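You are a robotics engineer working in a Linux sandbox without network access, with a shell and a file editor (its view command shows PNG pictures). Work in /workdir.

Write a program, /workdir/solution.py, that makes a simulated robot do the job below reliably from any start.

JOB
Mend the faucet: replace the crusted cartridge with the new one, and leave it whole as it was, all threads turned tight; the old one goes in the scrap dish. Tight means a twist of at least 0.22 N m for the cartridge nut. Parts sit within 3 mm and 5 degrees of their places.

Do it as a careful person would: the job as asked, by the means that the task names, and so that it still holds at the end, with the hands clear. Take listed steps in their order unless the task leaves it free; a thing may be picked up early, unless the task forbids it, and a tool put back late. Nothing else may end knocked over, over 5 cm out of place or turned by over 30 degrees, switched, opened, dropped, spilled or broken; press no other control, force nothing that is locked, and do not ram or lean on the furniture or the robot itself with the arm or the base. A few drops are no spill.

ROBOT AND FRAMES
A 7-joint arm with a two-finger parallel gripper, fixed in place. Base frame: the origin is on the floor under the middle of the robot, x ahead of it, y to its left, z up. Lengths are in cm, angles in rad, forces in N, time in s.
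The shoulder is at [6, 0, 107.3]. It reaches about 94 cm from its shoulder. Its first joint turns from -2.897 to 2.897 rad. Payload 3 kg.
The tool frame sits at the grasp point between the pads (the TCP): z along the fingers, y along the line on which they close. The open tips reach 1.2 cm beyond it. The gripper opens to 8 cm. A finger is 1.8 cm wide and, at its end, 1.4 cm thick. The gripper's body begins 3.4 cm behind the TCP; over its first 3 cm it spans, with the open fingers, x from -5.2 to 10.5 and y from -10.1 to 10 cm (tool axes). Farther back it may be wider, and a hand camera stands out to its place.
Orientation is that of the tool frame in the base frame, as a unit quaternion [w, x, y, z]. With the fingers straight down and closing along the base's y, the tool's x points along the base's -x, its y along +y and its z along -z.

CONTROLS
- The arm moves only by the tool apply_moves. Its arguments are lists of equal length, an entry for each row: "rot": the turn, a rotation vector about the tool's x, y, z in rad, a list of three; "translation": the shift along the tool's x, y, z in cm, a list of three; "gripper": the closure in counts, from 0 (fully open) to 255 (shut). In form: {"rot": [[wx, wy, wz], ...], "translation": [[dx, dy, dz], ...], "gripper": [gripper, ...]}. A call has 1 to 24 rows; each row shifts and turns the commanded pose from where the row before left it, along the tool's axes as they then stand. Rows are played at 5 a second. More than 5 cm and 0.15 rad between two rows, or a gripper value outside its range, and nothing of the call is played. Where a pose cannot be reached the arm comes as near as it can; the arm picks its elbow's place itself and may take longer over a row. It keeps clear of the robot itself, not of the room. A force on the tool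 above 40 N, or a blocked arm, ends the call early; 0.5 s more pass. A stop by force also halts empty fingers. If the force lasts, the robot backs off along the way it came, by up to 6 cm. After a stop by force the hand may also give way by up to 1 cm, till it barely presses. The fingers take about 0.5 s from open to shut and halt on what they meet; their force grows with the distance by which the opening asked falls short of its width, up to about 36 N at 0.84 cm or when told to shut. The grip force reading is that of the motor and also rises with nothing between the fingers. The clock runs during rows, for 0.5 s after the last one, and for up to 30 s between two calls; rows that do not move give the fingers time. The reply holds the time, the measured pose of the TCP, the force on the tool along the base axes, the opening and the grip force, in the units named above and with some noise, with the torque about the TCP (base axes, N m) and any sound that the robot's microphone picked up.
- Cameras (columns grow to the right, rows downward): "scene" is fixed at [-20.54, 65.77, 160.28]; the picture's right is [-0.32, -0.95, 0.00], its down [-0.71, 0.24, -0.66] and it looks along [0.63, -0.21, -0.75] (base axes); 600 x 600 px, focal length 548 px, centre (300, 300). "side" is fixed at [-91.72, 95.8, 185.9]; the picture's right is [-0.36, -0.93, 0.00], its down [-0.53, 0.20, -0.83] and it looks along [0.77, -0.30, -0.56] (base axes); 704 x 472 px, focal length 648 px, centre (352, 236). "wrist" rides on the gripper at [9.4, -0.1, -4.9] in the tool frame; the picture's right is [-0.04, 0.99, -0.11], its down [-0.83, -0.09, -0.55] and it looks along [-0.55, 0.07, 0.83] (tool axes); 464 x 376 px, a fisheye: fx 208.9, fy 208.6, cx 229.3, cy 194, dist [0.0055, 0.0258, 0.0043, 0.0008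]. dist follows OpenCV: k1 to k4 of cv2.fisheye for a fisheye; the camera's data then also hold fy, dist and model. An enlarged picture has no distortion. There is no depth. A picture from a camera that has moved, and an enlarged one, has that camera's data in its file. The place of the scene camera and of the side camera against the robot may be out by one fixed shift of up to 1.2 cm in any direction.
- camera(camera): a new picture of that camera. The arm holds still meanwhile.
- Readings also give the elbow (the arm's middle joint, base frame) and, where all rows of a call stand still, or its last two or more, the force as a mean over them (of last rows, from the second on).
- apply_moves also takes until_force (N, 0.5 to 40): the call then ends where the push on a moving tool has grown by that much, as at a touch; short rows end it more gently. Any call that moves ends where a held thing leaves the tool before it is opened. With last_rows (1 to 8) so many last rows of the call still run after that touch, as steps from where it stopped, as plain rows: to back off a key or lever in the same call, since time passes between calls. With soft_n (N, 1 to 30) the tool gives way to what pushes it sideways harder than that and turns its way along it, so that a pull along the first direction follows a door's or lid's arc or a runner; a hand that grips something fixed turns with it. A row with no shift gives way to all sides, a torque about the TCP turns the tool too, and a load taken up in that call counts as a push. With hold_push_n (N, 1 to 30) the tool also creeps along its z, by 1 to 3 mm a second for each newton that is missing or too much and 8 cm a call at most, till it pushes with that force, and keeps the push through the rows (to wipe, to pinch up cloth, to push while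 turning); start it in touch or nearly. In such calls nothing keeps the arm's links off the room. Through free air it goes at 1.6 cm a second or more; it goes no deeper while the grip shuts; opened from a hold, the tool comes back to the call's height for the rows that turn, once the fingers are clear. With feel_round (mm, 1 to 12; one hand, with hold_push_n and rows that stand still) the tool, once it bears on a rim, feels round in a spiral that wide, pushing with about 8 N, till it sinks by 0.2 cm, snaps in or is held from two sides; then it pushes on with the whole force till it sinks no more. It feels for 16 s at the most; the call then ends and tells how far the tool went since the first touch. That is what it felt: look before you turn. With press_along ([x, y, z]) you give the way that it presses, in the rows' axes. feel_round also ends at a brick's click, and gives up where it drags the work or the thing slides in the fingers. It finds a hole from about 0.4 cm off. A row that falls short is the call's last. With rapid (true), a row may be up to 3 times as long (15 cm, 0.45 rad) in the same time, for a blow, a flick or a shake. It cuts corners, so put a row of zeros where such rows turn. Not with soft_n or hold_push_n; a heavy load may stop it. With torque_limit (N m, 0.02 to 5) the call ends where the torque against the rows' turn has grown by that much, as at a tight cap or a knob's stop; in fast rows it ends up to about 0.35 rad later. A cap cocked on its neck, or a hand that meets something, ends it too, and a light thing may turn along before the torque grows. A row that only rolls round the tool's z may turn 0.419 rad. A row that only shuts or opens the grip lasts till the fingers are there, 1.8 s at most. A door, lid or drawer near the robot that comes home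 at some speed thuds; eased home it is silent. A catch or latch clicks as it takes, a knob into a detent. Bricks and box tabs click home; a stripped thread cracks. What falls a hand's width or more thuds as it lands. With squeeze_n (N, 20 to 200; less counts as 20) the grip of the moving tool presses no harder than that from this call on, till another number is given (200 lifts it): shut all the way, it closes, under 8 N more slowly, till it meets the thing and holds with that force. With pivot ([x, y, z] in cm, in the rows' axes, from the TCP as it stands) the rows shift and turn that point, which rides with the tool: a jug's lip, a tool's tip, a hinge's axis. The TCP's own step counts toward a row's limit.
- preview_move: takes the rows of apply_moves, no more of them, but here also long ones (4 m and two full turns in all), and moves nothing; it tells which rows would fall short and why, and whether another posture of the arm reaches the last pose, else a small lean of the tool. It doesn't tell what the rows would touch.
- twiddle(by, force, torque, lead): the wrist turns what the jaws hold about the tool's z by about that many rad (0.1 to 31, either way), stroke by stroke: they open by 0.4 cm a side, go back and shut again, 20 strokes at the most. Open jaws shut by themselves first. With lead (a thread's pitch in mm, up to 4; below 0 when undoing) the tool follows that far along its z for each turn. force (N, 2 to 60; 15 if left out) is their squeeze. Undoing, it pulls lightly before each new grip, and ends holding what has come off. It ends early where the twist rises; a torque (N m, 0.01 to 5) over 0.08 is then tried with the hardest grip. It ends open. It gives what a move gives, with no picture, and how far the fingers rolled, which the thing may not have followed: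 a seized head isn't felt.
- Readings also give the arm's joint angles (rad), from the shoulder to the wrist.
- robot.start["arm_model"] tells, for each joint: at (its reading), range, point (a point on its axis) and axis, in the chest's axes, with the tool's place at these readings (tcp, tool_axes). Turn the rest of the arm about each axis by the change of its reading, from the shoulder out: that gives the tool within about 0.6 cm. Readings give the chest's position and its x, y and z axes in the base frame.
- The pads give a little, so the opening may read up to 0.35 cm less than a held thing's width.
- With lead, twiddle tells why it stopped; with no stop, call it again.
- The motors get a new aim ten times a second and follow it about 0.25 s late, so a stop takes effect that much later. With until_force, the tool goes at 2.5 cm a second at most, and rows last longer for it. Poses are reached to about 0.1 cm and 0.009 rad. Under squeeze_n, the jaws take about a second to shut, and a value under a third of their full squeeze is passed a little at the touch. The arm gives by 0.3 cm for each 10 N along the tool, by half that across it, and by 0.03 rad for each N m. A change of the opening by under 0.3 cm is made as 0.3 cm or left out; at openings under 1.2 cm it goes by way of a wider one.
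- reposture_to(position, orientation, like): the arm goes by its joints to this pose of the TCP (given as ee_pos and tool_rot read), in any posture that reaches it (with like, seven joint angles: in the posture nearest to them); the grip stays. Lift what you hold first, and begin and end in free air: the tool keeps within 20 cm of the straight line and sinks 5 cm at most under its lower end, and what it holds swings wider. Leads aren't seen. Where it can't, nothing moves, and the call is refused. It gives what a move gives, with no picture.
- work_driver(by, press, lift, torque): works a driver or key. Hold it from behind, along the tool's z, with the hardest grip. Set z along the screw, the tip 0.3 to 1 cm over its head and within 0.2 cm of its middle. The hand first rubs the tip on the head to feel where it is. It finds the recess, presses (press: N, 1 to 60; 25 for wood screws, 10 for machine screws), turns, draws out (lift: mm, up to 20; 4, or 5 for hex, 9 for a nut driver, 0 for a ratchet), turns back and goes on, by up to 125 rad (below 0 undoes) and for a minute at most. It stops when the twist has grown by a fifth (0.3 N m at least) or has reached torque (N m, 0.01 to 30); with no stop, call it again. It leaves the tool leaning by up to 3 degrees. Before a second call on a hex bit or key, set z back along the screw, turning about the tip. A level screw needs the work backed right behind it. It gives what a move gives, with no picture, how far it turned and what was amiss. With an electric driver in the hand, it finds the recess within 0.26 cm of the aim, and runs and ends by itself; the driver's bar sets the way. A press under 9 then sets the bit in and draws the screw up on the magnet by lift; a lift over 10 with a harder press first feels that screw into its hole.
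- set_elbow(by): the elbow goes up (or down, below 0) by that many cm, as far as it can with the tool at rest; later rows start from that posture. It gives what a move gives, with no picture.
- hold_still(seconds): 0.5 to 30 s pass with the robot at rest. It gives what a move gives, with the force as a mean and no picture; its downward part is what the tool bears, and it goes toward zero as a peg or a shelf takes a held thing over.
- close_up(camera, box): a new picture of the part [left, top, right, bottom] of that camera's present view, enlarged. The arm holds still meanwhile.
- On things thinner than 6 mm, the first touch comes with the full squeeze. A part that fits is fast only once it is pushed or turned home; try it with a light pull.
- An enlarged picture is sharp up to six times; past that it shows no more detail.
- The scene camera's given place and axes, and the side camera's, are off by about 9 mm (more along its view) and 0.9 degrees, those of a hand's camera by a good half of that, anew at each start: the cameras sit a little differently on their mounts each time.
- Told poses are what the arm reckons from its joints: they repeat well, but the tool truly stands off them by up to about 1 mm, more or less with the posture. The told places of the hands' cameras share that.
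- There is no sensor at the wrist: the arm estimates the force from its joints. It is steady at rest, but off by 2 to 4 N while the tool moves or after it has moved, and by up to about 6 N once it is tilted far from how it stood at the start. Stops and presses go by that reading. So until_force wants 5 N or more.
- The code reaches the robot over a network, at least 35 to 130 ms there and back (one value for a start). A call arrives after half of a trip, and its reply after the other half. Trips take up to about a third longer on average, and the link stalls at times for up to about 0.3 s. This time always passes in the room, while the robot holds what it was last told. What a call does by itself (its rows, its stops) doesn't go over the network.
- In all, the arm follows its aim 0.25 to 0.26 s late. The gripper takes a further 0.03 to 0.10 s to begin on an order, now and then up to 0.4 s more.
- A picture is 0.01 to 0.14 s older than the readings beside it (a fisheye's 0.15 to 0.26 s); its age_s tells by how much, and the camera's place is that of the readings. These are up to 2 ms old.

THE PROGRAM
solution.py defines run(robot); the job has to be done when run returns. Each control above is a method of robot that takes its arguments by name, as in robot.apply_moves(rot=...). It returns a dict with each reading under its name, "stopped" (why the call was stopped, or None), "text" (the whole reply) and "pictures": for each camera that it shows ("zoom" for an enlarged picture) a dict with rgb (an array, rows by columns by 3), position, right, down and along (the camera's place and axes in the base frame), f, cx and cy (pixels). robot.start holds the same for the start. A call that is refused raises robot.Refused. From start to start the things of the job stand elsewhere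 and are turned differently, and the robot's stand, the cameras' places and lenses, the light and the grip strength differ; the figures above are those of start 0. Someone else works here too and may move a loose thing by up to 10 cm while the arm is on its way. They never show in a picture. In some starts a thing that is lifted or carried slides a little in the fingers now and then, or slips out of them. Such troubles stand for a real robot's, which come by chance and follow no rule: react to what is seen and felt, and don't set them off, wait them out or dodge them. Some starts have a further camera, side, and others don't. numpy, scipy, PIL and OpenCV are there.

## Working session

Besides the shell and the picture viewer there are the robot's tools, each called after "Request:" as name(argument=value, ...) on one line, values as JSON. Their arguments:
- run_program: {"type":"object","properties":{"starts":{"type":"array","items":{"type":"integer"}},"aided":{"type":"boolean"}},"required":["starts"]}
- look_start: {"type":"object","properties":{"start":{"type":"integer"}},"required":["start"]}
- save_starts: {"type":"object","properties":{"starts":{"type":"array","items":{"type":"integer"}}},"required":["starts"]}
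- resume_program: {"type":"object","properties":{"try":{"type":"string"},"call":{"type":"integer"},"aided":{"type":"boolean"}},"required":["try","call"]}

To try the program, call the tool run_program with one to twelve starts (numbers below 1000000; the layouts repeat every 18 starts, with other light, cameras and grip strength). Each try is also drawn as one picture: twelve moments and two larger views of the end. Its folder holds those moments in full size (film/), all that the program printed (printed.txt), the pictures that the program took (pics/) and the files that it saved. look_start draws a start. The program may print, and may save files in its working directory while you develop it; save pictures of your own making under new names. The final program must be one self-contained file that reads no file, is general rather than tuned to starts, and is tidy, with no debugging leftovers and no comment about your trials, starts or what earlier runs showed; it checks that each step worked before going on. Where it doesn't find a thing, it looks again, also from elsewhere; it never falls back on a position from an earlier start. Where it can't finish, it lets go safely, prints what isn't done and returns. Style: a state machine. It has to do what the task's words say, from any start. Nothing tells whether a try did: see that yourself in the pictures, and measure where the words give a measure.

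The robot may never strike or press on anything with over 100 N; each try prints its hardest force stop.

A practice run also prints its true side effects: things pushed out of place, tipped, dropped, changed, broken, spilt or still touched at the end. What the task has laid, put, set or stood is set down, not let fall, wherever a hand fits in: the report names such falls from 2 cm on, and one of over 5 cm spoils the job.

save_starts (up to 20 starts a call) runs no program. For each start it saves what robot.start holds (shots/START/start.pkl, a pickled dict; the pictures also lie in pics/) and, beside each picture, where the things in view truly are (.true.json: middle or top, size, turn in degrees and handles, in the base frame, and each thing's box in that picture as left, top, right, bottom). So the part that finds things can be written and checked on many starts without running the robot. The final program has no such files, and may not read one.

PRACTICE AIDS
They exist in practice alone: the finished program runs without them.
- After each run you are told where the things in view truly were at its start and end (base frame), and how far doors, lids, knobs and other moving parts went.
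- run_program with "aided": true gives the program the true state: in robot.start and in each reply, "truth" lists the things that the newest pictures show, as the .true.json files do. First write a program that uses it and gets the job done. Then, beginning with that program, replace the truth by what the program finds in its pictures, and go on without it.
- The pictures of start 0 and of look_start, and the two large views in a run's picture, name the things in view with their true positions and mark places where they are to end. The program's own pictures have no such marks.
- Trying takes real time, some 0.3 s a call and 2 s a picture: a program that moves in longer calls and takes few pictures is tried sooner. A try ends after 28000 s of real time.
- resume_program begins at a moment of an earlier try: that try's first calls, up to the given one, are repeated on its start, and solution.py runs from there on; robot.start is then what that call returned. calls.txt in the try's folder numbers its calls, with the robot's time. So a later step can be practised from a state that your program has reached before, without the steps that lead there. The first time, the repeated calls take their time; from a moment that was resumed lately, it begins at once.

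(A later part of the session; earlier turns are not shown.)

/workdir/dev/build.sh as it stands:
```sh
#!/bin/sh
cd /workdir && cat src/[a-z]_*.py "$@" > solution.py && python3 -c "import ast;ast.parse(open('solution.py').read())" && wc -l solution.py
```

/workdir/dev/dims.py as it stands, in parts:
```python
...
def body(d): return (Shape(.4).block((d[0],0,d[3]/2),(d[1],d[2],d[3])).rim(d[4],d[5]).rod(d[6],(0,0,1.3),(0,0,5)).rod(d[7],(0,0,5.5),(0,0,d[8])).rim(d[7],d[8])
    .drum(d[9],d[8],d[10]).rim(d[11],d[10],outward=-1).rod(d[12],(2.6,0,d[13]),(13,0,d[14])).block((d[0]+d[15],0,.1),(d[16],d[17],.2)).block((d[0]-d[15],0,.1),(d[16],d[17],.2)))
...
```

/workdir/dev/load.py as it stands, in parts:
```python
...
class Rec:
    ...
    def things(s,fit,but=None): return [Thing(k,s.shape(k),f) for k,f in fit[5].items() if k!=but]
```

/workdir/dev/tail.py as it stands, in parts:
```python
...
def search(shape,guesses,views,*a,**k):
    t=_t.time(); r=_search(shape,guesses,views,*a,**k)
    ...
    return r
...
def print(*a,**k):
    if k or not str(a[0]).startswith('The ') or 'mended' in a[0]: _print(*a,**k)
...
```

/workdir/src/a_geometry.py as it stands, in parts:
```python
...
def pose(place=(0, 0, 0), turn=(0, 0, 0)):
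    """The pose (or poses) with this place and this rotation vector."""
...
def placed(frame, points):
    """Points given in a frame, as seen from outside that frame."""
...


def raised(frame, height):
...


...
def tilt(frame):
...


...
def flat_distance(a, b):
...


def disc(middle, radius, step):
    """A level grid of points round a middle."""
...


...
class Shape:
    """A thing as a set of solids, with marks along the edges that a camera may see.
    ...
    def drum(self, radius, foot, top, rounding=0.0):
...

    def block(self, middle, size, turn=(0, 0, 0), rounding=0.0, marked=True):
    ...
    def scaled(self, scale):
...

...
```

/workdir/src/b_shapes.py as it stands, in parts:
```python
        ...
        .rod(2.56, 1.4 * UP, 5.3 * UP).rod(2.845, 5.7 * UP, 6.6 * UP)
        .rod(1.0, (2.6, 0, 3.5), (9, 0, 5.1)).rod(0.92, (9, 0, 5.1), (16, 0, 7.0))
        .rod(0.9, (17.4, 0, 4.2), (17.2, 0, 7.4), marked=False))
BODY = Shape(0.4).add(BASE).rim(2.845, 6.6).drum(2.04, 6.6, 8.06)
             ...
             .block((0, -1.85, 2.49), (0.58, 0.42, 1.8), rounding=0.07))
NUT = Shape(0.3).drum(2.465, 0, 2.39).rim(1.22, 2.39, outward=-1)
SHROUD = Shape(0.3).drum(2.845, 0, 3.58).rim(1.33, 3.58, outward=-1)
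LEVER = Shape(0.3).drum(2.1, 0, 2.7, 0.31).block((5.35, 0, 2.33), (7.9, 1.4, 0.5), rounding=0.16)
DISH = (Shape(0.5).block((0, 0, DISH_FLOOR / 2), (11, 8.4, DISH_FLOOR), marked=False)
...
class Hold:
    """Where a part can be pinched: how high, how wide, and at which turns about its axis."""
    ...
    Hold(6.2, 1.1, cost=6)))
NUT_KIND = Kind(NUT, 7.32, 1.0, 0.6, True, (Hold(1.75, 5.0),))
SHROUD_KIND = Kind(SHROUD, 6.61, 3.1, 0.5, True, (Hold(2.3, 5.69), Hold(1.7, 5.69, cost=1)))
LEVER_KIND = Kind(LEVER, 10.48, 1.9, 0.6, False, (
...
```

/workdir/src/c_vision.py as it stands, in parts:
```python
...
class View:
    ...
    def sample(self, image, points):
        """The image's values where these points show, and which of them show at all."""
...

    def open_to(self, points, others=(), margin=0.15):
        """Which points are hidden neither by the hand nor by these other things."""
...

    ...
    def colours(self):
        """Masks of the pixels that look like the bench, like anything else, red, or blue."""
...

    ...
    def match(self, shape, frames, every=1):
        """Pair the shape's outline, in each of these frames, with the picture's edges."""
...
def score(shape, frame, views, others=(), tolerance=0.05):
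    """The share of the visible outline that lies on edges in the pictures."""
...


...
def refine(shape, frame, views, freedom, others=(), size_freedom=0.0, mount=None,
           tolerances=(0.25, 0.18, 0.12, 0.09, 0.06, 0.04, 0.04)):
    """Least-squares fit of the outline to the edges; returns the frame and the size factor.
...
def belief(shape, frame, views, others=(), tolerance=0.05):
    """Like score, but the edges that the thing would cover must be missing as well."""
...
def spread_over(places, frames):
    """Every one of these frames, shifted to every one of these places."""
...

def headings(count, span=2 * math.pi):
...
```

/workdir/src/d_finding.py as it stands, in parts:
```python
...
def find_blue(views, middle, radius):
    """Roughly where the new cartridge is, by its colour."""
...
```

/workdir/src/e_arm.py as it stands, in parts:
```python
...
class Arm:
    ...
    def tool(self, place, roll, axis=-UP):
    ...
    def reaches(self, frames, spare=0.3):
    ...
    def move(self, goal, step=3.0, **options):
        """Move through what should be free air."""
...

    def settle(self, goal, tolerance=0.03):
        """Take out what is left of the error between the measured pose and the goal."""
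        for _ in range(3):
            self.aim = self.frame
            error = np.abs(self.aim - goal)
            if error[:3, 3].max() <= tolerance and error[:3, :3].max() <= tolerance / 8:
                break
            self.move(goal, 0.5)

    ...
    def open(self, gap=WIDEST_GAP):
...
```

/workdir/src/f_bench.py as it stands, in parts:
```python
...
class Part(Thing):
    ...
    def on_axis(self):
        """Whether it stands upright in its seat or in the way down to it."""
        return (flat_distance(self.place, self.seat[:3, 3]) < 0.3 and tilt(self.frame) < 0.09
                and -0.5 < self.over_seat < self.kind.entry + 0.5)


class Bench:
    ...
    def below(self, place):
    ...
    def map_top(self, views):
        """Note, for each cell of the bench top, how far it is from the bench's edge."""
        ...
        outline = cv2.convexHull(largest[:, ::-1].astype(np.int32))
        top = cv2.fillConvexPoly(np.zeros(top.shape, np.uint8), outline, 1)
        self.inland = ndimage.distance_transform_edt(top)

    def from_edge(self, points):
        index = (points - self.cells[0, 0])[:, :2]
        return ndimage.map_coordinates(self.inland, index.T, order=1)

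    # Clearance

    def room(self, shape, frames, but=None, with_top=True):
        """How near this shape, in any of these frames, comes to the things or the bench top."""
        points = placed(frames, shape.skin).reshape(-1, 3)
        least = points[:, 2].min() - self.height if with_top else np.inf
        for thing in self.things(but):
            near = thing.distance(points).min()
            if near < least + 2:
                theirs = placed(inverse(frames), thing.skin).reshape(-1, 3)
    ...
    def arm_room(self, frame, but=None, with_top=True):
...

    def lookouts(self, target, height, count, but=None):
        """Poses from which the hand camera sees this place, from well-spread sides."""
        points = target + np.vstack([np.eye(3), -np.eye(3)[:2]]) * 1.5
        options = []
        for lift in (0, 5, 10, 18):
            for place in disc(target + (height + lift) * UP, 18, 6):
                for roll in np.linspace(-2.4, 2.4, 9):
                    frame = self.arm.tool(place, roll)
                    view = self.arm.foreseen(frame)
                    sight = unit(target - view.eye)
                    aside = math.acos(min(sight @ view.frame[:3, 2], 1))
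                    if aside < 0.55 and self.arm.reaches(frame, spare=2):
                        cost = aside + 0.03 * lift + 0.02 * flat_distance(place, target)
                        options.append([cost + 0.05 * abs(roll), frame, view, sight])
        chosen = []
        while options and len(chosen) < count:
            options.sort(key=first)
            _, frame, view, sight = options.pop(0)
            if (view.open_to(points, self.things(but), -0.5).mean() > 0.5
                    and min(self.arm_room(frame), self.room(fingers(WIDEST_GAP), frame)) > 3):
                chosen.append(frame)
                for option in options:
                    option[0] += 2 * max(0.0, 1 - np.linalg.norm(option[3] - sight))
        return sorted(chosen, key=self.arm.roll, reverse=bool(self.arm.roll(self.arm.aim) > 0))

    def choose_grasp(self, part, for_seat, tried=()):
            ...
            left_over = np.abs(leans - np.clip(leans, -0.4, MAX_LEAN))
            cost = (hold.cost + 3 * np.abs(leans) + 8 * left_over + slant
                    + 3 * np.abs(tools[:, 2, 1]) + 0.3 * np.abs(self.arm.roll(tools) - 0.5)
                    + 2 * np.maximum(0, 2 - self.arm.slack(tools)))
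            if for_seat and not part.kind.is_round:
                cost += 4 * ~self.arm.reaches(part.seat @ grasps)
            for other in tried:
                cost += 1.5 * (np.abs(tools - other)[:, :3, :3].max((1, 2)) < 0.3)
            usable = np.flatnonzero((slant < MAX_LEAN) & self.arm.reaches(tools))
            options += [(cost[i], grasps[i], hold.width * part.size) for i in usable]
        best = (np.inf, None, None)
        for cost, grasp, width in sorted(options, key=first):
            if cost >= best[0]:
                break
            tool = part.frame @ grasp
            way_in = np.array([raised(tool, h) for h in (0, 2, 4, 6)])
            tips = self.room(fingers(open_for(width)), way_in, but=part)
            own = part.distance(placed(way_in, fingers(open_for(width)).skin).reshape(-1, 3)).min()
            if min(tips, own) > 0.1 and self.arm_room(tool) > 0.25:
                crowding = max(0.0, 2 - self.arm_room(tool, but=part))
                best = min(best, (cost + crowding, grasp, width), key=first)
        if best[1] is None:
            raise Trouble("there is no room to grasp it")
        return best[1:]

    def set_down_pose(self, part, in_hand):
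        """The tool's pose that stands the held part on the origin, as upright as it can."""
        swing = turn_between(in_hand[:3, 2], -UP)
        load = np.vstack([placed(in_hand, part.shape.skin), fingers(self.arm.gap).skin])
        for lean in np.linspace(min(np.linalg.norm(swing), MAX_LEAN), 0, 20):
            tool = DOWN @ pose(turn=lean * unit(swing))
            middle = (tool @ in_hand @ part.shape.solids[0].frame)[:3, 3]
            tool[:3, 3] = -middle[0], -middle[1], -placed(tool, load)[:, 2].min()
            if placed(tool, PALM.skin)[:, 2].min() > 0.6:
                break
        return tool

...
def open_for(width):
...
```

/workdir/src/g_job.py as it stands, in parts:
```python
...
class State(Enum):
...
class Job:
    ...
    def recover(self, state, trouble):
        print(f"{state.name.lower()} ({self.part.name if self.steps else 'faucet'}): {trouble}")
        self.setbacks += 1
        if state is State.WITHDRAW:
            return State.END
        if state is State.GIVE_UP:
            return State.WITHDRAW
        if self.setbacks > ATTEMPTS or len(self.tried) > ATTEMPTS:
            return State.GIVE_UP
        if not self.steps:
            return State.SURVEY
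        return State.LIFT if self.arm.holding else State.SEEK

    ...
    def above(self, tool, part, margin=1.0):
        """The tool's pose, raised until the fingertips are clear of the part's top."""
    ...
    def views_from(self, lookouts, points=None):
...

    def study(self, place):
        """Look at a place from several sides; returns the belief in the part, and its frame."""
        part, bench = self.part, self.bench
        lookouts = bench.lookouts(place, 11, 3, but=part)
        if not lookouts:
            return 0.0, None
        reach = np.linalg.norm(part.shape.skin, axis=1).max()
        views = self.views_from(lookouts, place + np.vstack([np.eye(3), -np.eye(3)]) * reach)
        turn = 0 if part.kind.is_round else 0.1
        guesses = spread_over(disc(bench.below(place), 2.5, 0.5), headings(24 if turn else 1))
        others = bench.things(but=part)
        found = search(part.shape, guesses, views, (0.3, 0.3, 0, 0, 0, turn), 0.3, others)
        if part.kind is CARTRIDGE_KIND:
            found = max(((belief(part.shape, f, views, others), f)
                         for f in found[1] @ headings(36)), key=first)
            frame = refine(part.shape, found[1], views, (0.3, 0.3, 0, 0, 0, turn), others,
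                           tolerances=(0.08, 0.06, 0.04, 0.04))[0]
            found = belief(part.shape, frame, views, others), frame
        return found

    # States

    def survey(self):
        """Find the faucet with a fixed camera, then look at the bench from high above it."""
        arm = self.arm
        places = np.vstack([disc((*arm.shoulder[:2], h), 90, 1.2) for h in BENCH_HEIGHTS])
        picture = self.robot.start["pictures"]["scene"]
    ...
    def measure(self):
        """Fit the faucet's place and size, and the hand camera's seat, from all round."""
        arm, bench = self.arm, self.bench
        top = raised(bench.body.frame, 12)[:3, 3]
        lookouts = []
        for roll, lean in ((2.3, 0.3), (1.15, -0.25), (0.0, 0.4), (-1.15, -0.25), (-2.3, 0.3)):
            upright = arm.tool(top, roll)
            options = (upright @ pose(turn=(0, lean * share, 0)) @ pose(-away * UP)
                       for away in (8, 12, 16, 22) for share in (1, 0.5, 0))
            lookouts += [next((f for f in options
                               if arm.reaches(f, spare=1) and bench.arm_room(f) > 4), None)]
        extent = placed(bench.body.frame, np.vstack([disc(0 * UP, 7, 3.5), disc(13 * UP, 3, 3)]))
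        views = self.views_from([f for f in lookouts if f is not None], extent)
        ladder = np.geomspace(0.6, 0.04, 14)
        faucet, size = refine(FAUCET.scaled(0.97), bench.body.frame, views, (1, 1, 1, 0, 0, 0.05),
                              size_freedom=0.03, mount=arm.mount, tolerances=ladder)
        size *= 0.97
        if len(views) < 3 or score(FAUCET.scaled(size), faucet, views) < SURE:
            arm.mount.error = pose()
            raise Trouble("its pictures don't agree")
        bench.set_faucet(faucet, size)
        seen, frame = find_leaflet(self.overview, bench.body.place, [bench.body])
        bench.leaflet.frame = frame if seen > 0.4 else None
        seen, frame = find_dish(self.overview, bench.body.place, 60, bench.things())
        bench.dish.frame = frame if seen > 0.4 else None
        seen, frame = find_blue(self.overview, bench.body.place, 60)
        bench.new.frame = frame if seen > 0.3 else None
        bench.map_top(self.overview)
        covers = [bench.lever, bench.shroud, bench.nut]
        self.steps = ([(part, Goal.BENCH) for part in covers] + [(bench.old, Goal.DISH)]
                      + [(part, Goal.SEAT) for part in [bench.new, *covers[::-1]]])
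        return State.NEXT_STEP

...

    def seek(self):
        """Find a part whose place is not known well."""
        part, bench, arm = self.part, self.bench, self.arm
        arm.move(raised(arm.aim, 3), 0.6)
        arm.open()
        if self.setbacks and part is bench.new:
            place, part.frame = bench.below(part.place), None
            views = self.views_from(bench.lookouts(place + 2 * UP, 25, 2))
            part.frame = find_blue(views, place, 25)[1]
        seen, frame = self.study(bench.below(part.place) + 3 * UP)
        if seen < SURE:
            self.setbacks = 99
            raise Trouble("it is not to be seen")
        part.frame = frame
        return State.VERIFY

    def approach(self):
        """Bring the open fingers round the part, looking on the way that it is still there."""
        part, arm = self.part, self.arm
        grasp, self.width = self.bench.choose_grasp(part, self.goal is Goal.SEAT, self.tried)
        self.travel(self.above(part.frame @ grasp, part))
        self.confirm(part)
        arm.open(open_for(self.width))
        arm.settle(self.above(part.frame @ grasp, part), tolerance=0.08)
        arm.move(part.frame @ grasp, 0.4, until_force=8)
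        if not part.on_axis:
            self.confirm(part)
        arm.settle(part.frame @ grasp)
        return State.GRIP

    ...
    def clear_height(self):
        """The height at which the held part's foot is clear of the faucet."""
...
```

View /workdir/dev/a.png

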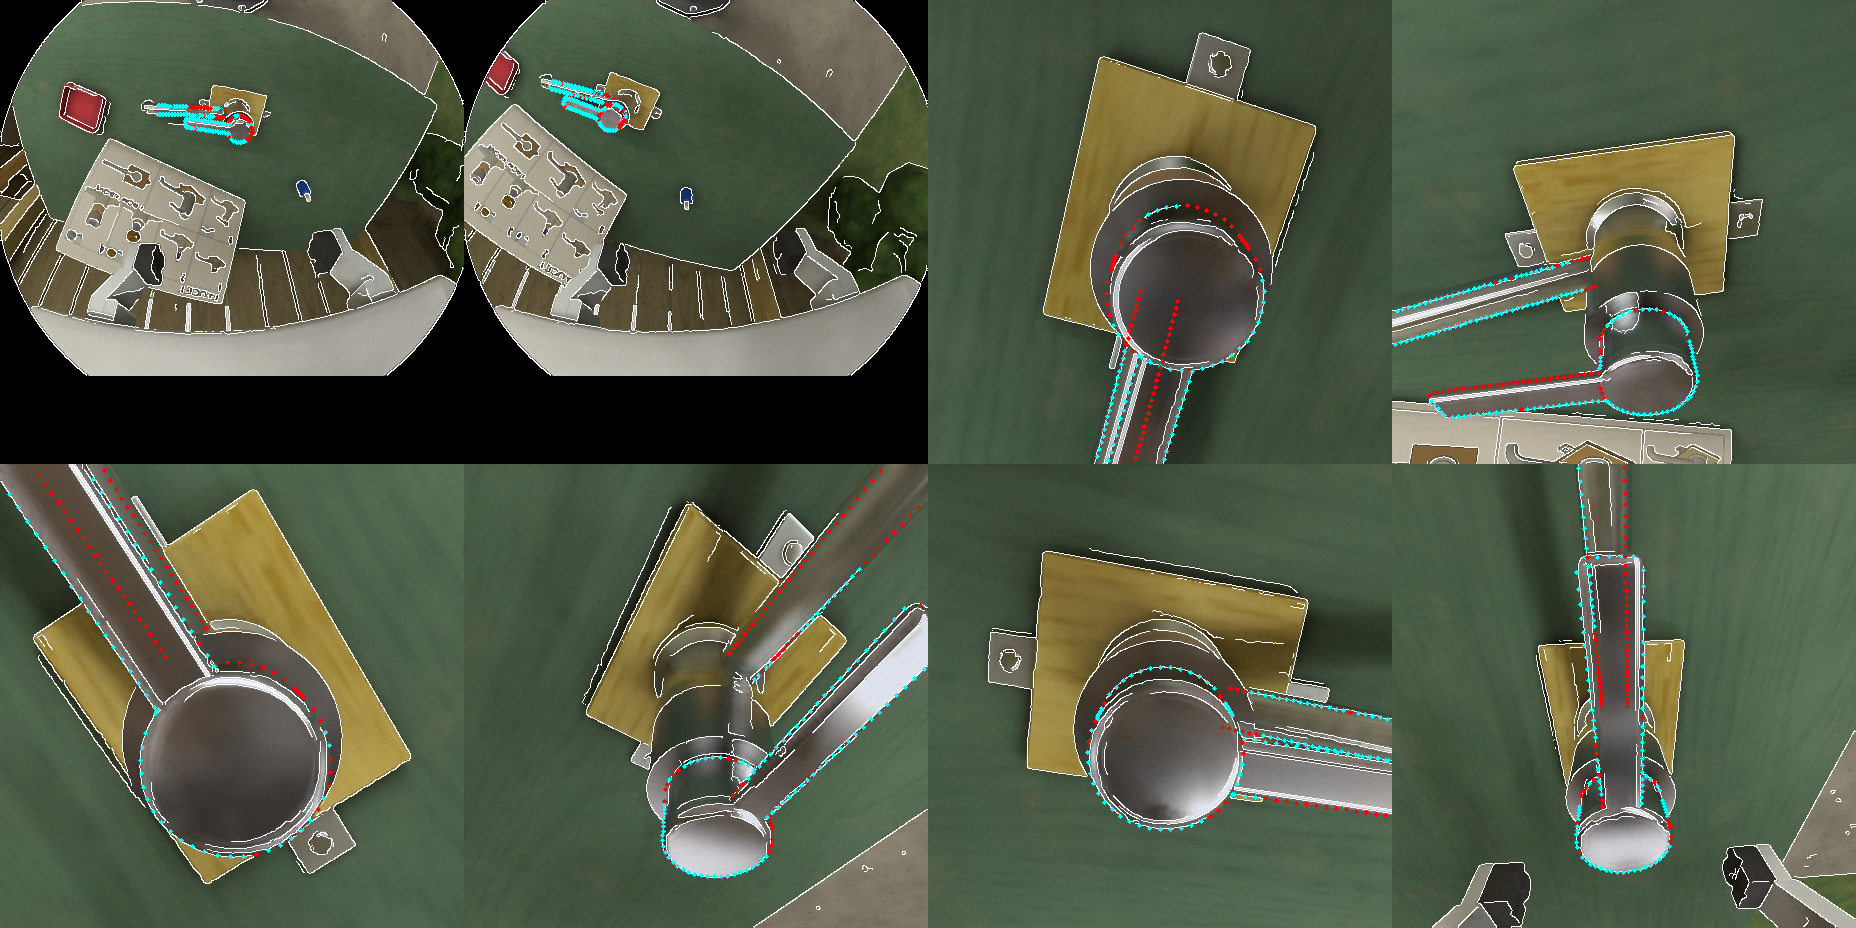

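```bash
cd /workdir && cat > dev/ed.py <<'EOF'
import re
def sub(f,a,b):
    p='/workdir/src/'+[x for x in __import__('os').listdir('/workdir/src') if x.startswith(f+'_')][0]; s=open(p).read()
    assert s.count(a)==1,(s.count(a),a); open(p,'w').write(s.replace(a,b))
def func(f,name,new):
    """replace the def of that name (with its decorators kept)"""
    p='/workdir/src/'+[x for x in __import__('os').listdir('/workdir/src') if x.startswith(f+'_')][0]; L=open(p).read().split('\n')
    i=[k for k,l in enumerate(L) if re.match(rf'\s*def {name}\(',l)]; assert len(i)==1,(name,i); i=i[0]
    ind=len(L[i])-len(L[i].lstrip()); j=i+1
    while j<len(L) and (not L[j].strip() or len(L[j])-len(L[j].lstrip())>ind): j+=1
    while not L[j-1].strip(): j-=1
    if not new.strip(): j+=1 if ind else 2
    L[i:j]=new.strip('\n').split('\n') if new.strip() else []; open(p,'w').write('\n'.join(L))
EOF
python3 - <<'EOF'
exec(open('/workdir/dev/ed.py').read())
sub('b','''.rod(1.0, (2.6, 0, 3.5), (9, 0, 5.1)).rod(0.92, (9, 0, 5.1), (16, 0, 7.0))
        .rod(0.9, (17.4, 0, 4.2), (17.2, 0, 7.4), marked=False))''','''.rod(0.95, (2.6, 0, 3.8), (9, 0, 5.45)).rod(0.87, (9, 0, 5.45), (16, 0, 7.3))
        .rod(0.9, (17.4, 0, 4.4), (17.2, 0, 7.7), marked=False))''')
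sub('b','LEVER = Shape(0.3).drum(2.1, 0, 2.7, 0.31).block((5.35, 0, 2.33), (7.9, 1.4, 0.5), rounding=0.16)','LEVER = Shape(0.3).drum(2.1, 0, 2.78, 0.37).block((5.5, 0, 2.27), (7.9, 1.52, 0.46), rounding=0.15)')
sub('b','.rim(1.22, 2.39, outward=-1)','.rim(1.22, 2.39, outward=-1).rim(2.1, 0, -1, -1)')
sub('b','.rim(1.33, 3.58, outward=-1)','.rim(1.33, 3.58, outward=-1).rim(2.65, 0, -1, -1)')
sub('b','(Hold(1.75, 5.0),)','(Hold(2.05, 5.05), Hold(1.2, 5.05, cost=2))')
sub('b','Hold(1.7, 5.69, cost=1)','Hold(1.6, 5.69, cost=2)')
sub('f','''            usable = np.flatnonzero((slant < MAX_LEAN) & self.arm.reaches(tools))''','''            usable = np.flatnonzero((slant < MAX_LEAN) & self.arm.reaches(tools)
                                    & ((leans == 0) | (not part.on_axis)))''')
sub('f','self.arm_room(tool) > 0.25:','self.arm_room(tool) > 0.1:')
sub('f','''        return (flat_distance(self.place, self.seat[:3, 3]) < 0.3 and tilt(self.frame) < 0.09
                and -0.5 < self.over_seat < self.kind.entry + 0.5)''','''        return bool(flat_distance(self.place, self.seat[:3, 3]) < 0.2 and tilt(self.frame) < 0.07
                    and -0.5 < self.over_seat < self.kind.entry + 0.5)''')
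func('f','middle','''
    def centre(self):
        """The middle of its main body, in its own frame."""
        return self.shape.solids[0].frame[:3, 3]

    @property
    def middle(self):
        return placed(self.frame, self.centre[None])[0]
''')
sub('f',"middle = (tool @ in_hand @ part.shape.solids[0].frame)[:3, 3]","middle = placed(tool @ in_hand, part.centre[None])[0]")
sub('f','''    # Clearance
''','''    def strays(self, views, colour):
        """The places where these pictures show something on the bench that isn't known."""
        cells = self.cells.reshape(-1, 3) + 2 * UP
        odd, seen = np.zeros(len(cells)), np.zeros(len(cells))
        for view in views:
            behind = cells + (cells - view.eye) * 2 / (view.eye[2] - cells[:, 2:])
            shows, usable = view.sample(view.colours[colour], cells)
            if colour == "blue":
                usable &= view.open_to(cells, self.things(), 0.2)
            else:
                usable &= view.open_to(behind, self.things(), 0.6) & (self.from_edge(behind) > 1.5)
            odd, seen = odd + (shows & usable), seen + usable
        share = (odd / (seen + 0.5)).reshape(self.inland.shape) * (self.inland > 0)
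        share = ndimage.gaussian_filter(share, 1.2)
        peaks = (share == ndimage.maximum_filter(share, 7)) & (share > 0.15)
        return list(cells[peaks.ravel()][np.argsort(-share[peaks])[:3]])

    # Clearance
''')
sub('f','''            if (view.open_to(points, self.things(but), -0.5).mean() > 0.5''','''            if (view.open_to(points, self.things(), -0.5).mean() > 0.3''')
sub('f','def lookouts(self, target, height, count, but=None):','def lookouts(self, target, height, count):')
func('d','find_blue','''
def resting_frames(part, place, height):
    """The ways in which the part may stand or lie on a flat top of this height, near a place."""
    faces = pose(turn=np.outer(np.arange(4) * math.pi / 2, [1, 0, 0])) @ pose(-part.centre)
    faces[:, 2, 3] -= placed(faces, part.shape.skin)[..., 2].min(1)
    counts = (1, 24, 1, 0) if part.kind.is_round else (24,) * 4
    frames = np.vstack([headings(n) @ face for n, face in zip(counts, faces) if n])
    return spread_over(disc((place[0], place[1], height), 3.5, 0.7), frames)


def tumbled_frames(part, place, scatter, count=15000):
    """Frames for a part that has come to rest near a place, turned any way."""
    dice = np.random.default_rng(0)
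    turns = Rotation.from_quat(dice.normal(size=(count, 4))).as_rotvec()
    return pose(place + dice.normal(size=(count, 3)) * scatter, turns) @ pose(-part.centre)


def find_part(part, views, place, height, others):
    """A part near a place: upright, in its seat, or however it may have fallen."""
    shape, turn = part.shape, 0 if part.kind.is_round else 0.1
    flat, along, free = (0.3, 0.3, 0, 0, 0, turn), (0, 0, 0.2, 0, 0, turn), (0.5,) * 3 + (0.15,) * 3

    def best(guesses, spread, tolerance, handicap):
        seen, frame = search(shape, guesses, views, spread, tolerance, others)
        if part.kind is CARTRIDGE_KIND:
            frame = max(frame @ headings(36), key=lambda f: score(shape, f, views, others))
            frame = refine(shape, frame, views, spread, others, tolerances=(0.08, 0.05, 0.04))[0]
            seen = belief(shape, frame, views, others)
        return seen - handicap - max(0.0, height - 0.2 - placed(frame, shape.skin)[:, 2].min()), frame

    if place[2] > height + 6:
        seated = spread_over(np.outer(np.arange(0, part.kind.entry, 0.15), UP),
                             part.seat @ headings(36 if turn else 1))
        found = best(seated, along, 0.2, 0.0)
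        fallen = [tumbled_frames(part, place, (0.8, 0.8, 1.2))]
    else:
        resting = resting_frames(part, place, height)
        found = best(resting[resting[:, 2, 2] > 0.9], flat, 0.3, 0.0)
        fallen = [resting, tumbled_frames(part, place + 0.5 * UP, (1.5, 1.5, 0.5))]
    for guesses in fallen:
        if found[0] < 0.8:
            found = max(found, best(guesses, free, 0.5, 0.04), key=first)
    return found
''')
sub('g','''        seen, frame = find_blue(self.overview, bench.body.place, 60)
        bench.new.frame = frame if seen > 0.3 else None
        bench.map_top(self.overview)
''','''        bench.map_top(self.overview)
        for place in bench.strays(self.overview, "blue")[:1]:
            bench.new.frame = pose(bench.below(place))
''')
sub('g','''        for roll, lean in ((2.3, 0.3), (1.15, -0.25), (0.0, 0.4), (-1.15, -0.25), (-2.3, 0.3)):
            upright = arm.tool(top, roll)
            options = (upright @ pose(turn=(0, lean * share, 0)) @ pose(-away * UP)
                       for away in (8, 12, 16, 22) for share in (1, 0.5, 0))
''','''        for roll, lean, away in ((2.3, 0, 20), (1.15, -0.3, 5), (0, 0.35, 16), (-1.15, -0.2, 12),
                                 (-2.3, 0, 4)):
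            upright = arm.tool(top, roll)
            options = (upright @ pose(turn=(0, lean * share, 0)) @ pose(-(away + more) * UP)
                       for more in (0, 4, 8, 14) for share in (1, 0.5, 0))
''')
sub('g','''        faucet, size = refine(FAUCET.scaled(0.97), bench.body.frame, views, (1, 1, 1, 0, 0, 0.05),
                              size_freedom=0.03, mount=arm.mount, tolerances=ladder)''','''        faucet, size = refine(FAUCET.scaled(0.97), bench.body.frame, views + self.overview,
                              (1, 1, 1, 0, 0, 0.05), size_freedom=0.03, mount=arm.mount,
                              tolerances=ladder)''')
func('g','study','''
    def study(self, place):
        """Look at a place from several sides; returns the belief in the part, and its frame."""
        part, bench = self.part, self.bench
        near_faucet = flat_distance(place, bench.body.place) < 20
        lookouts = bench.lookouts(place, max(11, near_faucet * (bench.height + 20 - place[2])), 3)
        if not lookouts:
            return 0.0, None
        reach = np.linalg.norm(part.shape.skin - part.centre, axis=1).max() + 1.5
        views = self.views_from(lookouts, place + np.vstack([np.eye(3), -np.eye(3)]) * reach)
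        return find_part(part, views, place, bench.height, bench.things())

    def hiding_places(self, last):
        """Where to look for the part, the likeliest places first."""
        bench, faucet = self.bench, self.bench.body.frame
        colour = "blue" if self.part is bench.new else "other"
        top = self.bench.body.place * [1, 1, 0] + (self.clear_height() - 1.5) * UP
        if self.part.kind is CARTRIDGE_KIND:
            top += 2 * UP
        yield from bench.strays(self.views_from(bench.lookouts(last, 26, 3)), colour)
        yield top
        yield from placed(faucet, np.array([(x, y, 2.3) for x in (4, -4) for y in (-4, 4)]))
        for side in (-25, 25):
            aside = placed(faucet, np.array([[side, 0, 2]]))[0]
            yield from bench.strays(self.views_from(bench.lookouts(aside, 32, 2)), colour)
''')
func('g','seek','''
    def seek(self):
        """Find a part whose place is not known well."""
        part, bench, arm = self.part, self.bench, self.arm
        last = bench.below(bench.body.place if part.frame is None else part.middle) + 2 * UP
        if arm.gap > 0.3:
            arm.open(open_for(arm.gap))
        arm.move(raised(arm.aim, 5), 0.8)
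        arm.move(raised(arm.aim, max(0.0, bench.height + 26 - arm.aim[2, 3])))
        arm.open()
        part.frame, best = None, (0.0, None)
        for count, place in enumerate(self.hiding_places(last)):
            best = max(best, self.study(place), key=first)
            if best[0] > max(SURE, 0.66 - 0.02 * count):
                part.frame = best[1]
                return State.VERIFY
        print(f"The {part.name} is nowhere to be seen.")
        return State.GIVE_UP
''')
sub('g','''        if self.setbacks > ATTEMPTS or''','''        if isinstance(trouble, Dropped):
            self.part.frame = self.arm.frame @ self.in_hand
        if self.setbacks > ATTEMPTS or''')
sub('g','''        arm.settle(self.above(part.frame @ grasp, part), tolerance=0.08)''','''        arm.settle(self.above(part.frame @ grasp, part), tolerance=0.15)''')
sub('g','''        arm.settle(part.frame @ grasp)''','''        arm.settle(part.frame @ grasp, tolerance=0.07)''')
sub('e','def settle(self, goal, tolerance=0.03):','def settle(self, goal, tolerance=0.04):')
EOF
dev/build.sh dev/tail.py
```

```text
1611 solution.py
```

Request:
run_program(starts=[16,10], aided=true)

```text
start 16: the program crashed; ended at 53 s after 33 calls; force stops 0; side effects: none; picture: runs/023_start16/film.png
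truly, at the start (base frame, cm): new cartridge middle [31.4, 75.4, 76.9], turned -117.0 degrees; faucet shroud middle [34.6, 46.2, 81.9], turned -48.0 degrees; faucet lever middle [37.1, 43.5, 85.4], turned -48.0 degrees; faucet scrap top [62.2, 20.0, 73.9], turned -68.0 degrees
truly, at the end (base frame, cm): new cartridge middle [31.4, 75.4, 76.9], turned -117.0 degrees; faucet shroud middle [34.6, 46.2, 81.9], turned -48.0 degrees; faucet lever middle [37.1, 43.5, 85.4], turned -48.0 degrees; faucet scrap top [62.2, 20.0, 73.9], turned -68.0 degrees; leaflet middle [64.6, 53.9, 86.7], turned -68.0 degrees; scrap dish middle [62.2, 20.0, 74.9], turned -68.0 degrees
calls 33 pics 8 real 33
Traceback (most recent call last):
  File "solution.py", line 1609, in run
    try: j.run()
         ~~~~~^^
  File "solution.py", line 1169, in run
    state = getattr(self, state.name.lower())()
  File "solution.py", line 1596, in g
    try: r=f(s)
           ~^^^
  File "solution.py", line 1332, in measure
    bench.map_top(self.overview)
    ~~~~~~~~~~~~~^^^^^^^^^^^^^^^
  File "solution.py", line 952, in map_top
    largest = np.argwhere(labels == np.bincount(labels[labels > 0]).argmax())
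                                    ~~~~~~~~~~~~~~~~~~~~~~~~~~~~~~~~~~~~~~^^
ValueError: attempt to get argmax of an empty sequence

start 10: the program ran to its end; ended at 715 s after 400 calls; force stops 0; side effects: none; picture: runs/023_start10/film.png
truly, at the start (base frame, cm): new cartridge middle [34.4, 43.1, 76.3], turned -30.0 degrees; faucet shroud middle [38.5, 50.8, 81.0], turned -49.0 degrees; faucet lever middle [40.7, 48.2, 84.2], turned -49.0 degrees; faucet scrap top [55.0, 17.7, 73.5], turned -30.0 degrees
truly, at the end (base frame, cm): new cartridge middle [38.3, 50.8, 81.6], turned -49.0 degrees; cartridge nut middle [38.5, 50.8, 81.1], turned 163.0 degrees; faucet shroud middle [58.5, 45.9, 74.8], turned -120.0 degrees; faucet lever middle [22.7, 52.8, 74.4], turned -60.0 degrees; crusted cartridge middle [55.1, 17.9, 76.7], turned -31.0 degrees; faucet scrap top [55.0, 17.7, 73.5], turned -30.0 degrees; leaflet middle [63.9, 73.8, 86.3], turned -54.0 degrees; scrap dish middle [55.0, 17.7, 74.6], turned -30.0 degrees
grip (shroud): it has been tried often enough
Not done: the shroud is not fitted.
Not done: the lever is not fitted.
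calls 400 pics 71 real 459
```

```bash
cd /workdir && grep -v "^      " runs/023_start10/log.txt | cut -c1-170 | sed 's/cartridge/c/' | head -125; grep -v "^      " runs/023_start16/log.txt | cut -c1-170
```

```text
SURVEY n=0
    search<find_faucet pic0 b=0.55 (39.93,54.38,69.83) y-49.0 t0.0 n=9000 0.7s 
    search<find_faucet pic3 b=0.58 (38.57,50.48,73.43) y-49.3 t0.0 n=9000 2.3s 
    search<find_leaflet pic3 b=0.60 (56.44,67.77,73.43) y-52.7 t0.0 n=1500 1.2s 
MEASURE n=9
    search<find_leaflet pic8 b=0.68 (56.40,68.05,73.11) y-53.1 t0.0 n=1500 1.2s 
    search<find_dish pic8 b=0.52 (55.17,18.03,73.11) y149.1 t0.0 n=720 1.2s 
  MEASURED (38.44,50.86,73.11) y-49.3 t0.0 size 0.939 lever 10.89 [ 0.01 -0.23  0.61] TRUE (38.50,50.80,79.3) y-49.0 t0 [55.0, 17.7, 73.5] [10.9, 3.9, 2.6] [82.9, 85.6] 
  leaflet (63.99,73.75,73.11) y-53.1 t0.0 TRUE (63.90,73.80,73.1) y-54.0 t0 
  dish (55.17,18.03,73.11) y149.1 t0.0 new (34.57,43.48,73.11) y0.0 t0.0 TRUE (34.40,43.10,73.1) y-30.0 t0
NEXT_STEP n=31 lever (38.44,50.86,82.95) y-49.3 t0.0 TRUE (38.40,50.84,82.9) y-49.0 t0
APPROACH n=31 lever (38.44,50.86,82.95) y-49.3 t0.0 TRUE (38.40,50.84,82.9) y-49.0 t0
    search<confirm pic9 b=0.87 (38.44,50.86,82.93) y-49.5 t0.0 n=4 0.2s TRUE (38.40,50.84,82.9) y-49.0 t0
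GRIP n=37 lever (38.44,50.86,82.93) y-49.5 t0.0 TRUE (38.40,50.84,82.9) y-49.0 t0
LIFT n=38 lever (38.44,50.86,82.93) y-49.5 t0.0 TRUE (38.40,50.84,82.9) y-49.0 t0
    search<inspect_grip pic10 b=0.74 (38.39,50.85,85.82) y-49.5 t0.0 n=4 0.1s TRUE (38.40,50.84,85.8) y-49.0 t0
    search<inspect_grip pic10 b=0.76 (38.39,50.84,85.82) y-49.7 t0.8 n=16 0.1s TRUE (38.40,50.84,85.8) y-49.0 t0
PARK n=42 lever (38.39,50.85,85.82) y-49.5 t0.0 TRUE (38.40,50.84,85.8) y-49.0 t0
RELEASE n=47 lever (20.90,55.88,73.11) y-60.3 t0.0 TRUE (20.95,55.83,73.1) y-60.0 t0
    search<confirm pic11 b=0.87 (20.90,55.84,73.11) y-60.1 t0.0 n=4 0.2s TRUE (20.95,55.83,73.1) y-60.0 t0
VERIFY n=52 lever (20.90,55.84,73.11) y-60.1 t0.0 TRUE (20.95,55.83,73.1) y-60.0 t0
NEXT_STEP n=52 shroud (38.44,50.86,79.32) y-49.3 t0.0 TRUE (38.50,50.80,79.3) y-49.0 t0
APPROACH n=52 shroud (38.44,50.86,79.32) y-49.3 t0.0 TRUE (38.50,50.80,79.3) y-49.0 t0
    search<confirm pic12 b=0.86 (38.44,50.86,79.32) y-49.3 t0.0 n=4 0.2s TRUE (38.50,50.80,79.3) y-49.0 t0
GRIP n=58 shroud (38.44,50.86,79.32) y-49.3 t0.0 TRUE (38.50,50.80,79.3) y-49.0 t0
LIFT n=59 shroud (38.44,50.86,79.32) y-49.3 t0.0 TRUE (38.50,50.80,79.3) y-49.0 t0
    search<inspect_grip pic13 b=0.89 (38.38,50.78,85.76) y-49.3 t0.3 n=4 0.2s TRUE (38.40,50.80,85.7) y-49.0 t0
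    search<inspect_grip pic13 b=0.90 (38.38,50.79,85.77) y-49.3 t0.5 n=16 0.1s TRUE (38.40,50.80,85.7) y-49.0 t0
PARK n=63 shroud (38.38,50.78,85.76) y-49.3 t0.3 TRUE (38.40,50.80,85.7) y-49.0 t0
RELEASE n=68 shroud (58.51,45.85,73.11) y-40.2 t0.2 TRUE (58.50,45.90,73.1) y-40.0 t0
    search<confirm pic14 b=0.94 (58.52,45.92,73.11) y-40.2 t0.2 n=4 0.2s TRUE (58.50,45.90,73.1) y-40.0 t0
VERIFY n=73 shroud (58.52,45.92,73.11) y-40.2 t0.2 TRUE (58.50,45.90,73.1) y-40.0 t0
NEXT_STEP n=73 c nut (38.44,50.86,79.99) y-49.3 t0.0 TRUE (38.50,50.80,80.1) y-113.0 t0
APPROACH n=73 c nut (38.44,50.86,79.99) y-49.3 t0.0 TRUE (38.50,50.80,80.1) y-113.0 t0
    search<confirm pic15 b=0.91 (38.44,50.86,80.05) y-49.3 t0.0 n=4 0.2s TRUE (38.50,50.80,80.1) y-113.0 t0
GRIP n=80 c nut (38.44,50.86,80.05) y-49.3 t0.0 TRUE (38.50,50.80,80.1) y-113.0 t0
UNSCREW n=81 c nut (38.44,50.86,80.05) y-49.3 t0.0 TRUE (38.50,50.80,80.1) y-114.0 t0
LIFT n=82 c nut (38.44,50.86,80.05) y-49.3 t0.0 TRUE (38.40,50.80,80.8) y-84.0 t0
    search<inspect_grip pic16 b=0.94 (38.38,50.88,85.83) y160.8 t0.5 n=4 0.1s TRUE (38.40,50.80,85.8) y-84.0 t0
    search<inspect_grip pic16 b=0.97 (38.40,50.87,85.82) y160.8 t0.3 n=16 0.2s TRUE (38.40,50.80,85.8) y-84.0 t0
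PARK n=86 c nut (38.38,50.88,85.83) y160.8 t0.5 TRUE (38.40,50.80,85.8) y-84.0 t0
RELEASE n=92 c nut (15.90,68.41,73.11) y-0.6 t0.2 TRUE (15.90,68.50,73.1) y115.0 t1
    search<confirm pic17 b=0.95 (15.98,68.65,73.11) y-0.6 t0.2 n=4 0.2s TRUE (16.00,68.60,73.1) y115.0 t0
VERIFY n=97 c nut (15.98,68.65,73.11) y-0.6 t0.2 TRUE (16.00,68.60,73.1) y115.0 t0
NEXT_STEP n=97 crusted c (38.44,50.86,78.38) y-49.3 t0.0 TRUE (38.40,50.70,78.4) y-49.0 t0
APPROACH n=97 crusted c (38.44,50.86,78.38) y-49.3 t0.0 TRUE (38.40,50.70,78.4) y-49.0 t0
    search<confirm pic18 b=0.72 (38.44,50.86,78.37) y-48.5 t0.0 n=4 0.2s TRUE (38.40,50.70,78.4) y-49.0 t0
GRIP n=105 crusted c (38.44,50.86,78.37) y-48.5 t0.0 TRUE (38.40,50.70,78.4) y-49.0 t0
LIFT n=106 crusted c (38.44,50.86,78.37) y-48.5 t0.0 TRUE (38.40,50.70,78.4) y-49.0 t0
    search<inspect_grip pic19 b=0.74 (38.47,50.88,81.82) y-49.1 t0.1 n=4 0.1s TRUE (38.30,50.80,81.8) y-49.0 t0
    search<inspect_grip pic19 b=0.77 (38.47,50.90,81.87) y-49.0 t1.3 n=16 0.1s TRUE (38.30,50.80,81.8) y-49.0 t0
SCRAP n=110 crusted c (38.47,50.88,81.82) y-49.1 t0.1 TRUE (38.30,50.80,81.8) y-49.0 t0
    search<find_dish pic20 b=0.59 (55.06,17.78,73.11) y149.3 t0.0 n=720 0.4s TRUE (55.10,17.90,79.5) y-31.0 t0
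RELEASE n=118 crusted c (55.23,18.05,73.51) y-31.1 t0.1 TRUE (55.10,17.90,73.5) y-31.0 t0
    search<confirm pic21 b=0.86 (55.21,18.00,73.51) y-30.6 t0.1 n=4 0.2s TRUE (55.10,17.90,73.5) y-31.0 t0
VERIFY n=123 crusted c (55.21,18.00,73.51) y-30.6 t0.1 TRUE (55.10,17.90,73.5) y-31.0 t0
NEXT_STEP n=123 new c (34.57,43.48,73.11) y0.0 t0.0 TRUE (34.40,43.10,73.1) y-30.0 t0
SEEK n=123 new c (34.57,43.48,73.11) y0.0 t0.0 TRUE (34.40,43.10,73.1) y-30.0 t0
    search<best pic27 b=0.81 (34.45,43.26,73.11) y-29.9 t0.0 n=1944 1.2s TRUE (34.40,43.10,73.1) y-30.0 t0
VERIFY n=152 new c (34.45,43.26,73.11) y-29.7 t0.0 TRUE (34.40,43.10,73.1) y-30.0 t0
APPROACH n=152 new c (34.45,43.26,73.11) y-29.7 t0.0 TRUE (34.40,43.10,73.1) y-30.0 t0
    search<confirm pic28 b=0.90 (34.49,43.24,73.11) y-29.9 t0.0 n=4 0.2s TRUE (34.40,43.10,73.1) y-30.0 t0
    search<confirm pic29 b=0.89 (34.45,43.23,73.11) y-29.8 t0.0 n=4 0.2s TRUE (34.40,43.10,73.1) y-30.0 t0
GRIP n=162 new c (34.45,43.23,73.11) y-29.8 t0.0 TRUE (34.40,43.10,73.1) y-30.0 t0
LIFT n=163 new c (34.45,43.23,73.11) y-29.8 t0.0 TRUE (34.40,43.10,73.1) y-30.0 t0
    search<inspect_grip pic30 b=0.88 (34.44,43.21,75.01) y-30.0 t0.0 n=4 0.1s TRUE (34.30,43.10,75.0) y-30.0 t0
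    search<inspect_grip pic30 b=0.89 (34.42,43.21,75.07) y-29.9 t0.7 n=16 0.1s TRUE (34.30,43.10,75.0) y-30.0 t0
INSERT n=167 new c (34.44,43.21,75.01) y-30.0 t0.0 TRUE (34.30,43.10,75.0) y-30.0 t0
    search<inspect_grip pic31 b=0.87 (38.47,50.91,81.87) y-49.4 t0.5 n=4 0.1s TRUE (38.30,50.80,81.9) y-49.0 t0
    search<inspect_grip pic31 b=0.91 (38.42,50.90,81.97) y-49.2 t1.3 n=16 0.1s TRUE (38.30,50.80,81.9) y-49.0 t0
PRESS n=180 new c (38.42,50.90,81.97) y-49.2 t1.3 TRUE (38.30,50.80,78.5) y-49.0 t1
RELEASE n=191 new c (38.44,50.86,78.38) y-49.3 t0.0 TRUE (38.30,50.80,78.4) y-49.0 t1
    search<confirm pic32 b=0.83 (38.44,50.86,78.46) y-49.3 t0.0 n=4 0.2s TRUE (38.30,50.80,78.4) y-49.0 t1
VERIFY n=196 new c (38.44,50.86,78.46) y-49.3 t0.0 TRUE (38.30,50.80,78.4) y-49.0 t1
NEXT_STEP n=196 c nut (15.98,68.65,73.11) y-0.6 t0.2 TRUE (16.00,68.60,73.1) y115.0 t0
APPROACH n=196 c nut (15.98,68.65,73.11) y-0.6 t0.2 TRUE (16.00,68.60,73.1) y115.0 t0
    search<confirm pic33 b=0.98 (15.99,68.59,73.11) y-0.6 t0.2 n=4 0.2s TRUE (16.00,68.60,73.1) y115.0 t0
    search<confirm pic34 b=0.96 (15.99,68.65,73.11) y-0.6 t0.2 n=4 0.2s TRUE (16.00,68.60,73.1) y115.0 t0
GRIP n=207 c nut (15.99,68.65,73.11) y-0.6 t0.2 TRUE (16.00,68.60,73.1) y115.0 t0
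LIFT n=208 c nut (15.99,68.65,73.11) y-0.6 t0.2 TRUE (16.00,68.60,73.1) y115.0 t0
    search<inspect_grip pic35 b=0.90 (16.05,68.62,75.09) y-0.6 t0.0 n=4 0.1s TRUE (16.10,68.60,75.1) y115.0 t0
    search<inspect_grip pic35 b=0.97 (16.06,68.55,75.14) y-0.6 t0.2 n=16 0.2s TRUE (16.10,68.60,75.1) y115.0 t0
INSERT n=212 c nut (16.06,68.55,75.14) y-0.6 t0.2 TRUE (16.10,68.60,75.1) y115.0 t0
    search<inspect_grip pic36 b=0.96 (38.48,50.86,85.77) y-29.6 t0.4 n=4 0.1s TRUE (38.50,50.90,85.7) y86.0 t0
    search<inspect_grip pic36 b=0.97 (38.49,50.87,85.77) y-29.6 t0.3 n=16 0.2s TRUE (38.50,50.90,85.7) y86.0 t0
TIGHTEN n=219 c nut (38.48,50.86,85.77) y-29.6 t0.4 TRUE (38.50,50.80,80.4) y86.0 t0
RELEASE n=220 c nut (38.44,50.86,79.99) y-49.3 t0.0 TRUE (38.50,50.80,80.0) y163.0 t0
    search<confirm pic37 b=0.88 (38.44,50.86,79.95) y-49.3 t0.0 n=4 0.2s TRUE (38.50,50.80,80.0) y163.0 t0
VERIFY n=224 c nut (38.44,50.86,79.95) y-49.3 t0.0 TRUE (38.50,50.80,80.0) y163.0 t0
NEXT_STEP n=224 shroud (58.52,45.92,73.11) y-40.2 t0.2 TRUE (58.50,45.90,73.1) y-40.0 t0
APPROACH n=224 shroud (58.52,45.92,73.11) y-40.2 t0.2 TRUE (58.50,45.90,73.1) y-40.0 t0
    search<confirm pic38 b=0.89 (58.51,45.92,73.11) y-40.2 t0.2 n=4 0.2s TRUE (58.50,45.90,73.1) y-40.0 t0
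    search<confirm pic39 b=0.92 (58.49,45.90,73.11) y-40.2 t0.2 n=4 0.2s TRUE (58.50,45.90,73.1) y-40.0 t0
GRIP n=234 shroud (58.49,45.90,73.11) y-40.2 t0.2 TRUE (58.50,45.90,73.1) y-40.0 t0
LIFT n=235 shroud (58.49,45.90,73.11) y-40.2 t0.2 TRUE (58.50,45.90,73.1) y-40.0 t0
    search<inspect_grip pic40 b=0.81 (58.51,45.91,75.08) y-40.2 t0.2 n=4 0.1s TRUE (58.50,45.90,75.1) y-41.0 t0
    search<inspect_grip pic40 b=0.83 (58.49,45.89,75.10) y-40.2 t0.2 n=16 0.1s TRUE (58.50,45.90,75.1) y-41.0 t0
PARK n=239 shroud (58.51,45.91,75.08) y-40.2 t0.2 TRUE (58.50,45.90,75.1) y-41.0 t0
RELEASE n=243 shroud (60.93,43.36,73.11) y-19.8 t0.3 TRUE (60.90,43.30,73.1) y-20.0 t0
    search<confirm pic41 b=0.96 (60.91,43.30,73.11) y-19.8 t0.3 n=4 0.2s TRUE (60.90,43.30,73.1) y-20.0 t0
VERIFY n=247 shroud (60.91,43.30,73.11) y-19.8 t0.3 TRUE (60.90,43.30,73.1) y-20.0 t0
APPROACH n=247 shroud (60.91,43.30,73.11) y-19.8 t0.3 TRUE (60.90,43.30,73.1) y-20.0 t0
    search<confirm pic42 b=0.91 (60.91,43.34,73.11) y-19.8 t0.3 n=4 0.2s TRUE (60.90,43.30,73.1) y-20.0 t0
    search<confirm pic43 b=0.90 (60.92,43.32,73.11) y-19.8 t0.3 n=4 0.2s TRUE (60.90,43.30,73.1) y-20.0 t0
GRIP n=254 shroud (60.92,43.32,73.11) y-19.8 t0.3 TRUE (60.90,43.30,73.1) y-20.0 t0
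LIFT n=255 shroud (60.92,43.32,73.11) y-19.8 t0.3 TRUE (60.90,43.30,73.1) y-20.0 t0
    search<inspect_grip pic44 b=0.80 (60.88,43.32,75.12) y-19.8 t0.3 n=4 0.1s TRUE (60.90,43.30,75.1) y-20.0 t0
    search<inspect_grip pic44 b=0.87 (60.86,43.30,75.15) y-19.8 t0.1 n=16 0.1s TRUE (60.90,43.30,75.1) y-20.0 t0
PARK n=259 shroud (60.86,43.30,75.15) y-19.8 t0.1 TRUE (60.90,43.30,75.1) y-20.0 t0
RELEASE n=263 shroud (58.43,45.88,73.11) y-20.0 t0.1 TRUE (58.50,45.90,73.1) y-21.0 t0
    search<confirm pic45 b=0.95 (58.46,45.92,73.11) y-20.0 t0.1 n=4 0.2s TRUE (58.50,45.90,73.1) y-21.0 t0
VERIFY n=267 shroud (58.46,45.92,73.11) y-20.0 t0.1 TRUE (58.50,45.90,73.1) y-21.0 t0
APPROACH n=267 shroud (58.46,45.92,73.11) y-20.0 t0.1 TRUE (58.50,45.90,73.1) y-21.0 t0
    search<confirm pic46 b=0.95 (58.45,45.93,73.11) y-20.0 t0.1 n=4 0.2s TRUE (58.50,45.90,73.1) y-21.0 t0
    search<confirm pic47 b=0.96 (58.45,45.91,73.11) y-20.0 t0.1 n=4 0.2s TRUE (58.50,45.90,73.1) y-21.0 t0
GRIP n=274 shroud (58.45,45.91,73.11) y-20.0 t0.1 TRUE (58.50,45.90,73.1) y-21.0 t0
LIFT n=275 shroud (58.45,45.91,73.11) y-20.0 t0.1 TRUE (58.50,46.00,73.1) y-20.0 t0
    search<inspect_grip pic48 b=0.88 (58.42,45.96,75.14) y-20.0 t0.1 n=4 0.1s TRUE (58.50,45.90,75.1) y-20.0 t0
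    search<inspect_grip pic48 b=0.90 (58.44,45.97,75.14) y-20.0 t0.4 n=16 0.1s TRUE (58.50,45.90,75.1) y-20.0 t0
PARK n=279 shroud (58.42,45.96,75.14) y-20.0 t0.1 TRUE (58.50,45.90,75.1) y-20.0 t0
RELEASE n=283 shroud (58.40,45.90,73.11) y59.7 t0.2 TRUE (58.40,45.90,73.1) y59.0 t0
    search<confirm pic49 b=0.95 (58.42,45.90,73.11) y59.7 t0.2 n=4 0.2s TRUE (58.40,45.90,73.1) y59.0 t0
VERIFY n=287 shroud (58.42,45.90,73.11) y59.7 t0.2 TRUE (58.40,45.90,73.1) y59.0 t0
APPROACH n=287 shroud (58.42,45.90,73.11) y59.7 t0.2 TRUE (58.40,45.90,73.1) y59.0 t0
    search<confirm pic50 b=0.96 (58.42,45.88,73.11) y59.7 t0.2 n=4 0.2s TRUE (58.40,45.90,73.1) y59.0 t0
SURVEY n=0
    search<find_faucet pic0 b=0.64 (35.99,44.49,74.49) y-48.0 t0.0 n=9000 0.7s 
    search<find_faucet pic3 b=0.65 (34.57,45.87,73.66) y-47.0 t0.0 n=9000 2.3s 
    search<find_leaflet pic3 b=0.88 (55.68,49.87,73.66) y-68.5 t0.0 n=1500 1.2s 
MEASURE n=10
    search<find_leaflet pic8 b=0.64 (56.01,50.19,73.49) y-68.1 t0.0 n=1500 1.2s 
    search<find_dish pic8 b=0.60 (62.21,20.18,73.49) y112.4 t0.0 n=720 1.2s 
  !! ValueError('attempt to get argmax of an empty sequence')
```

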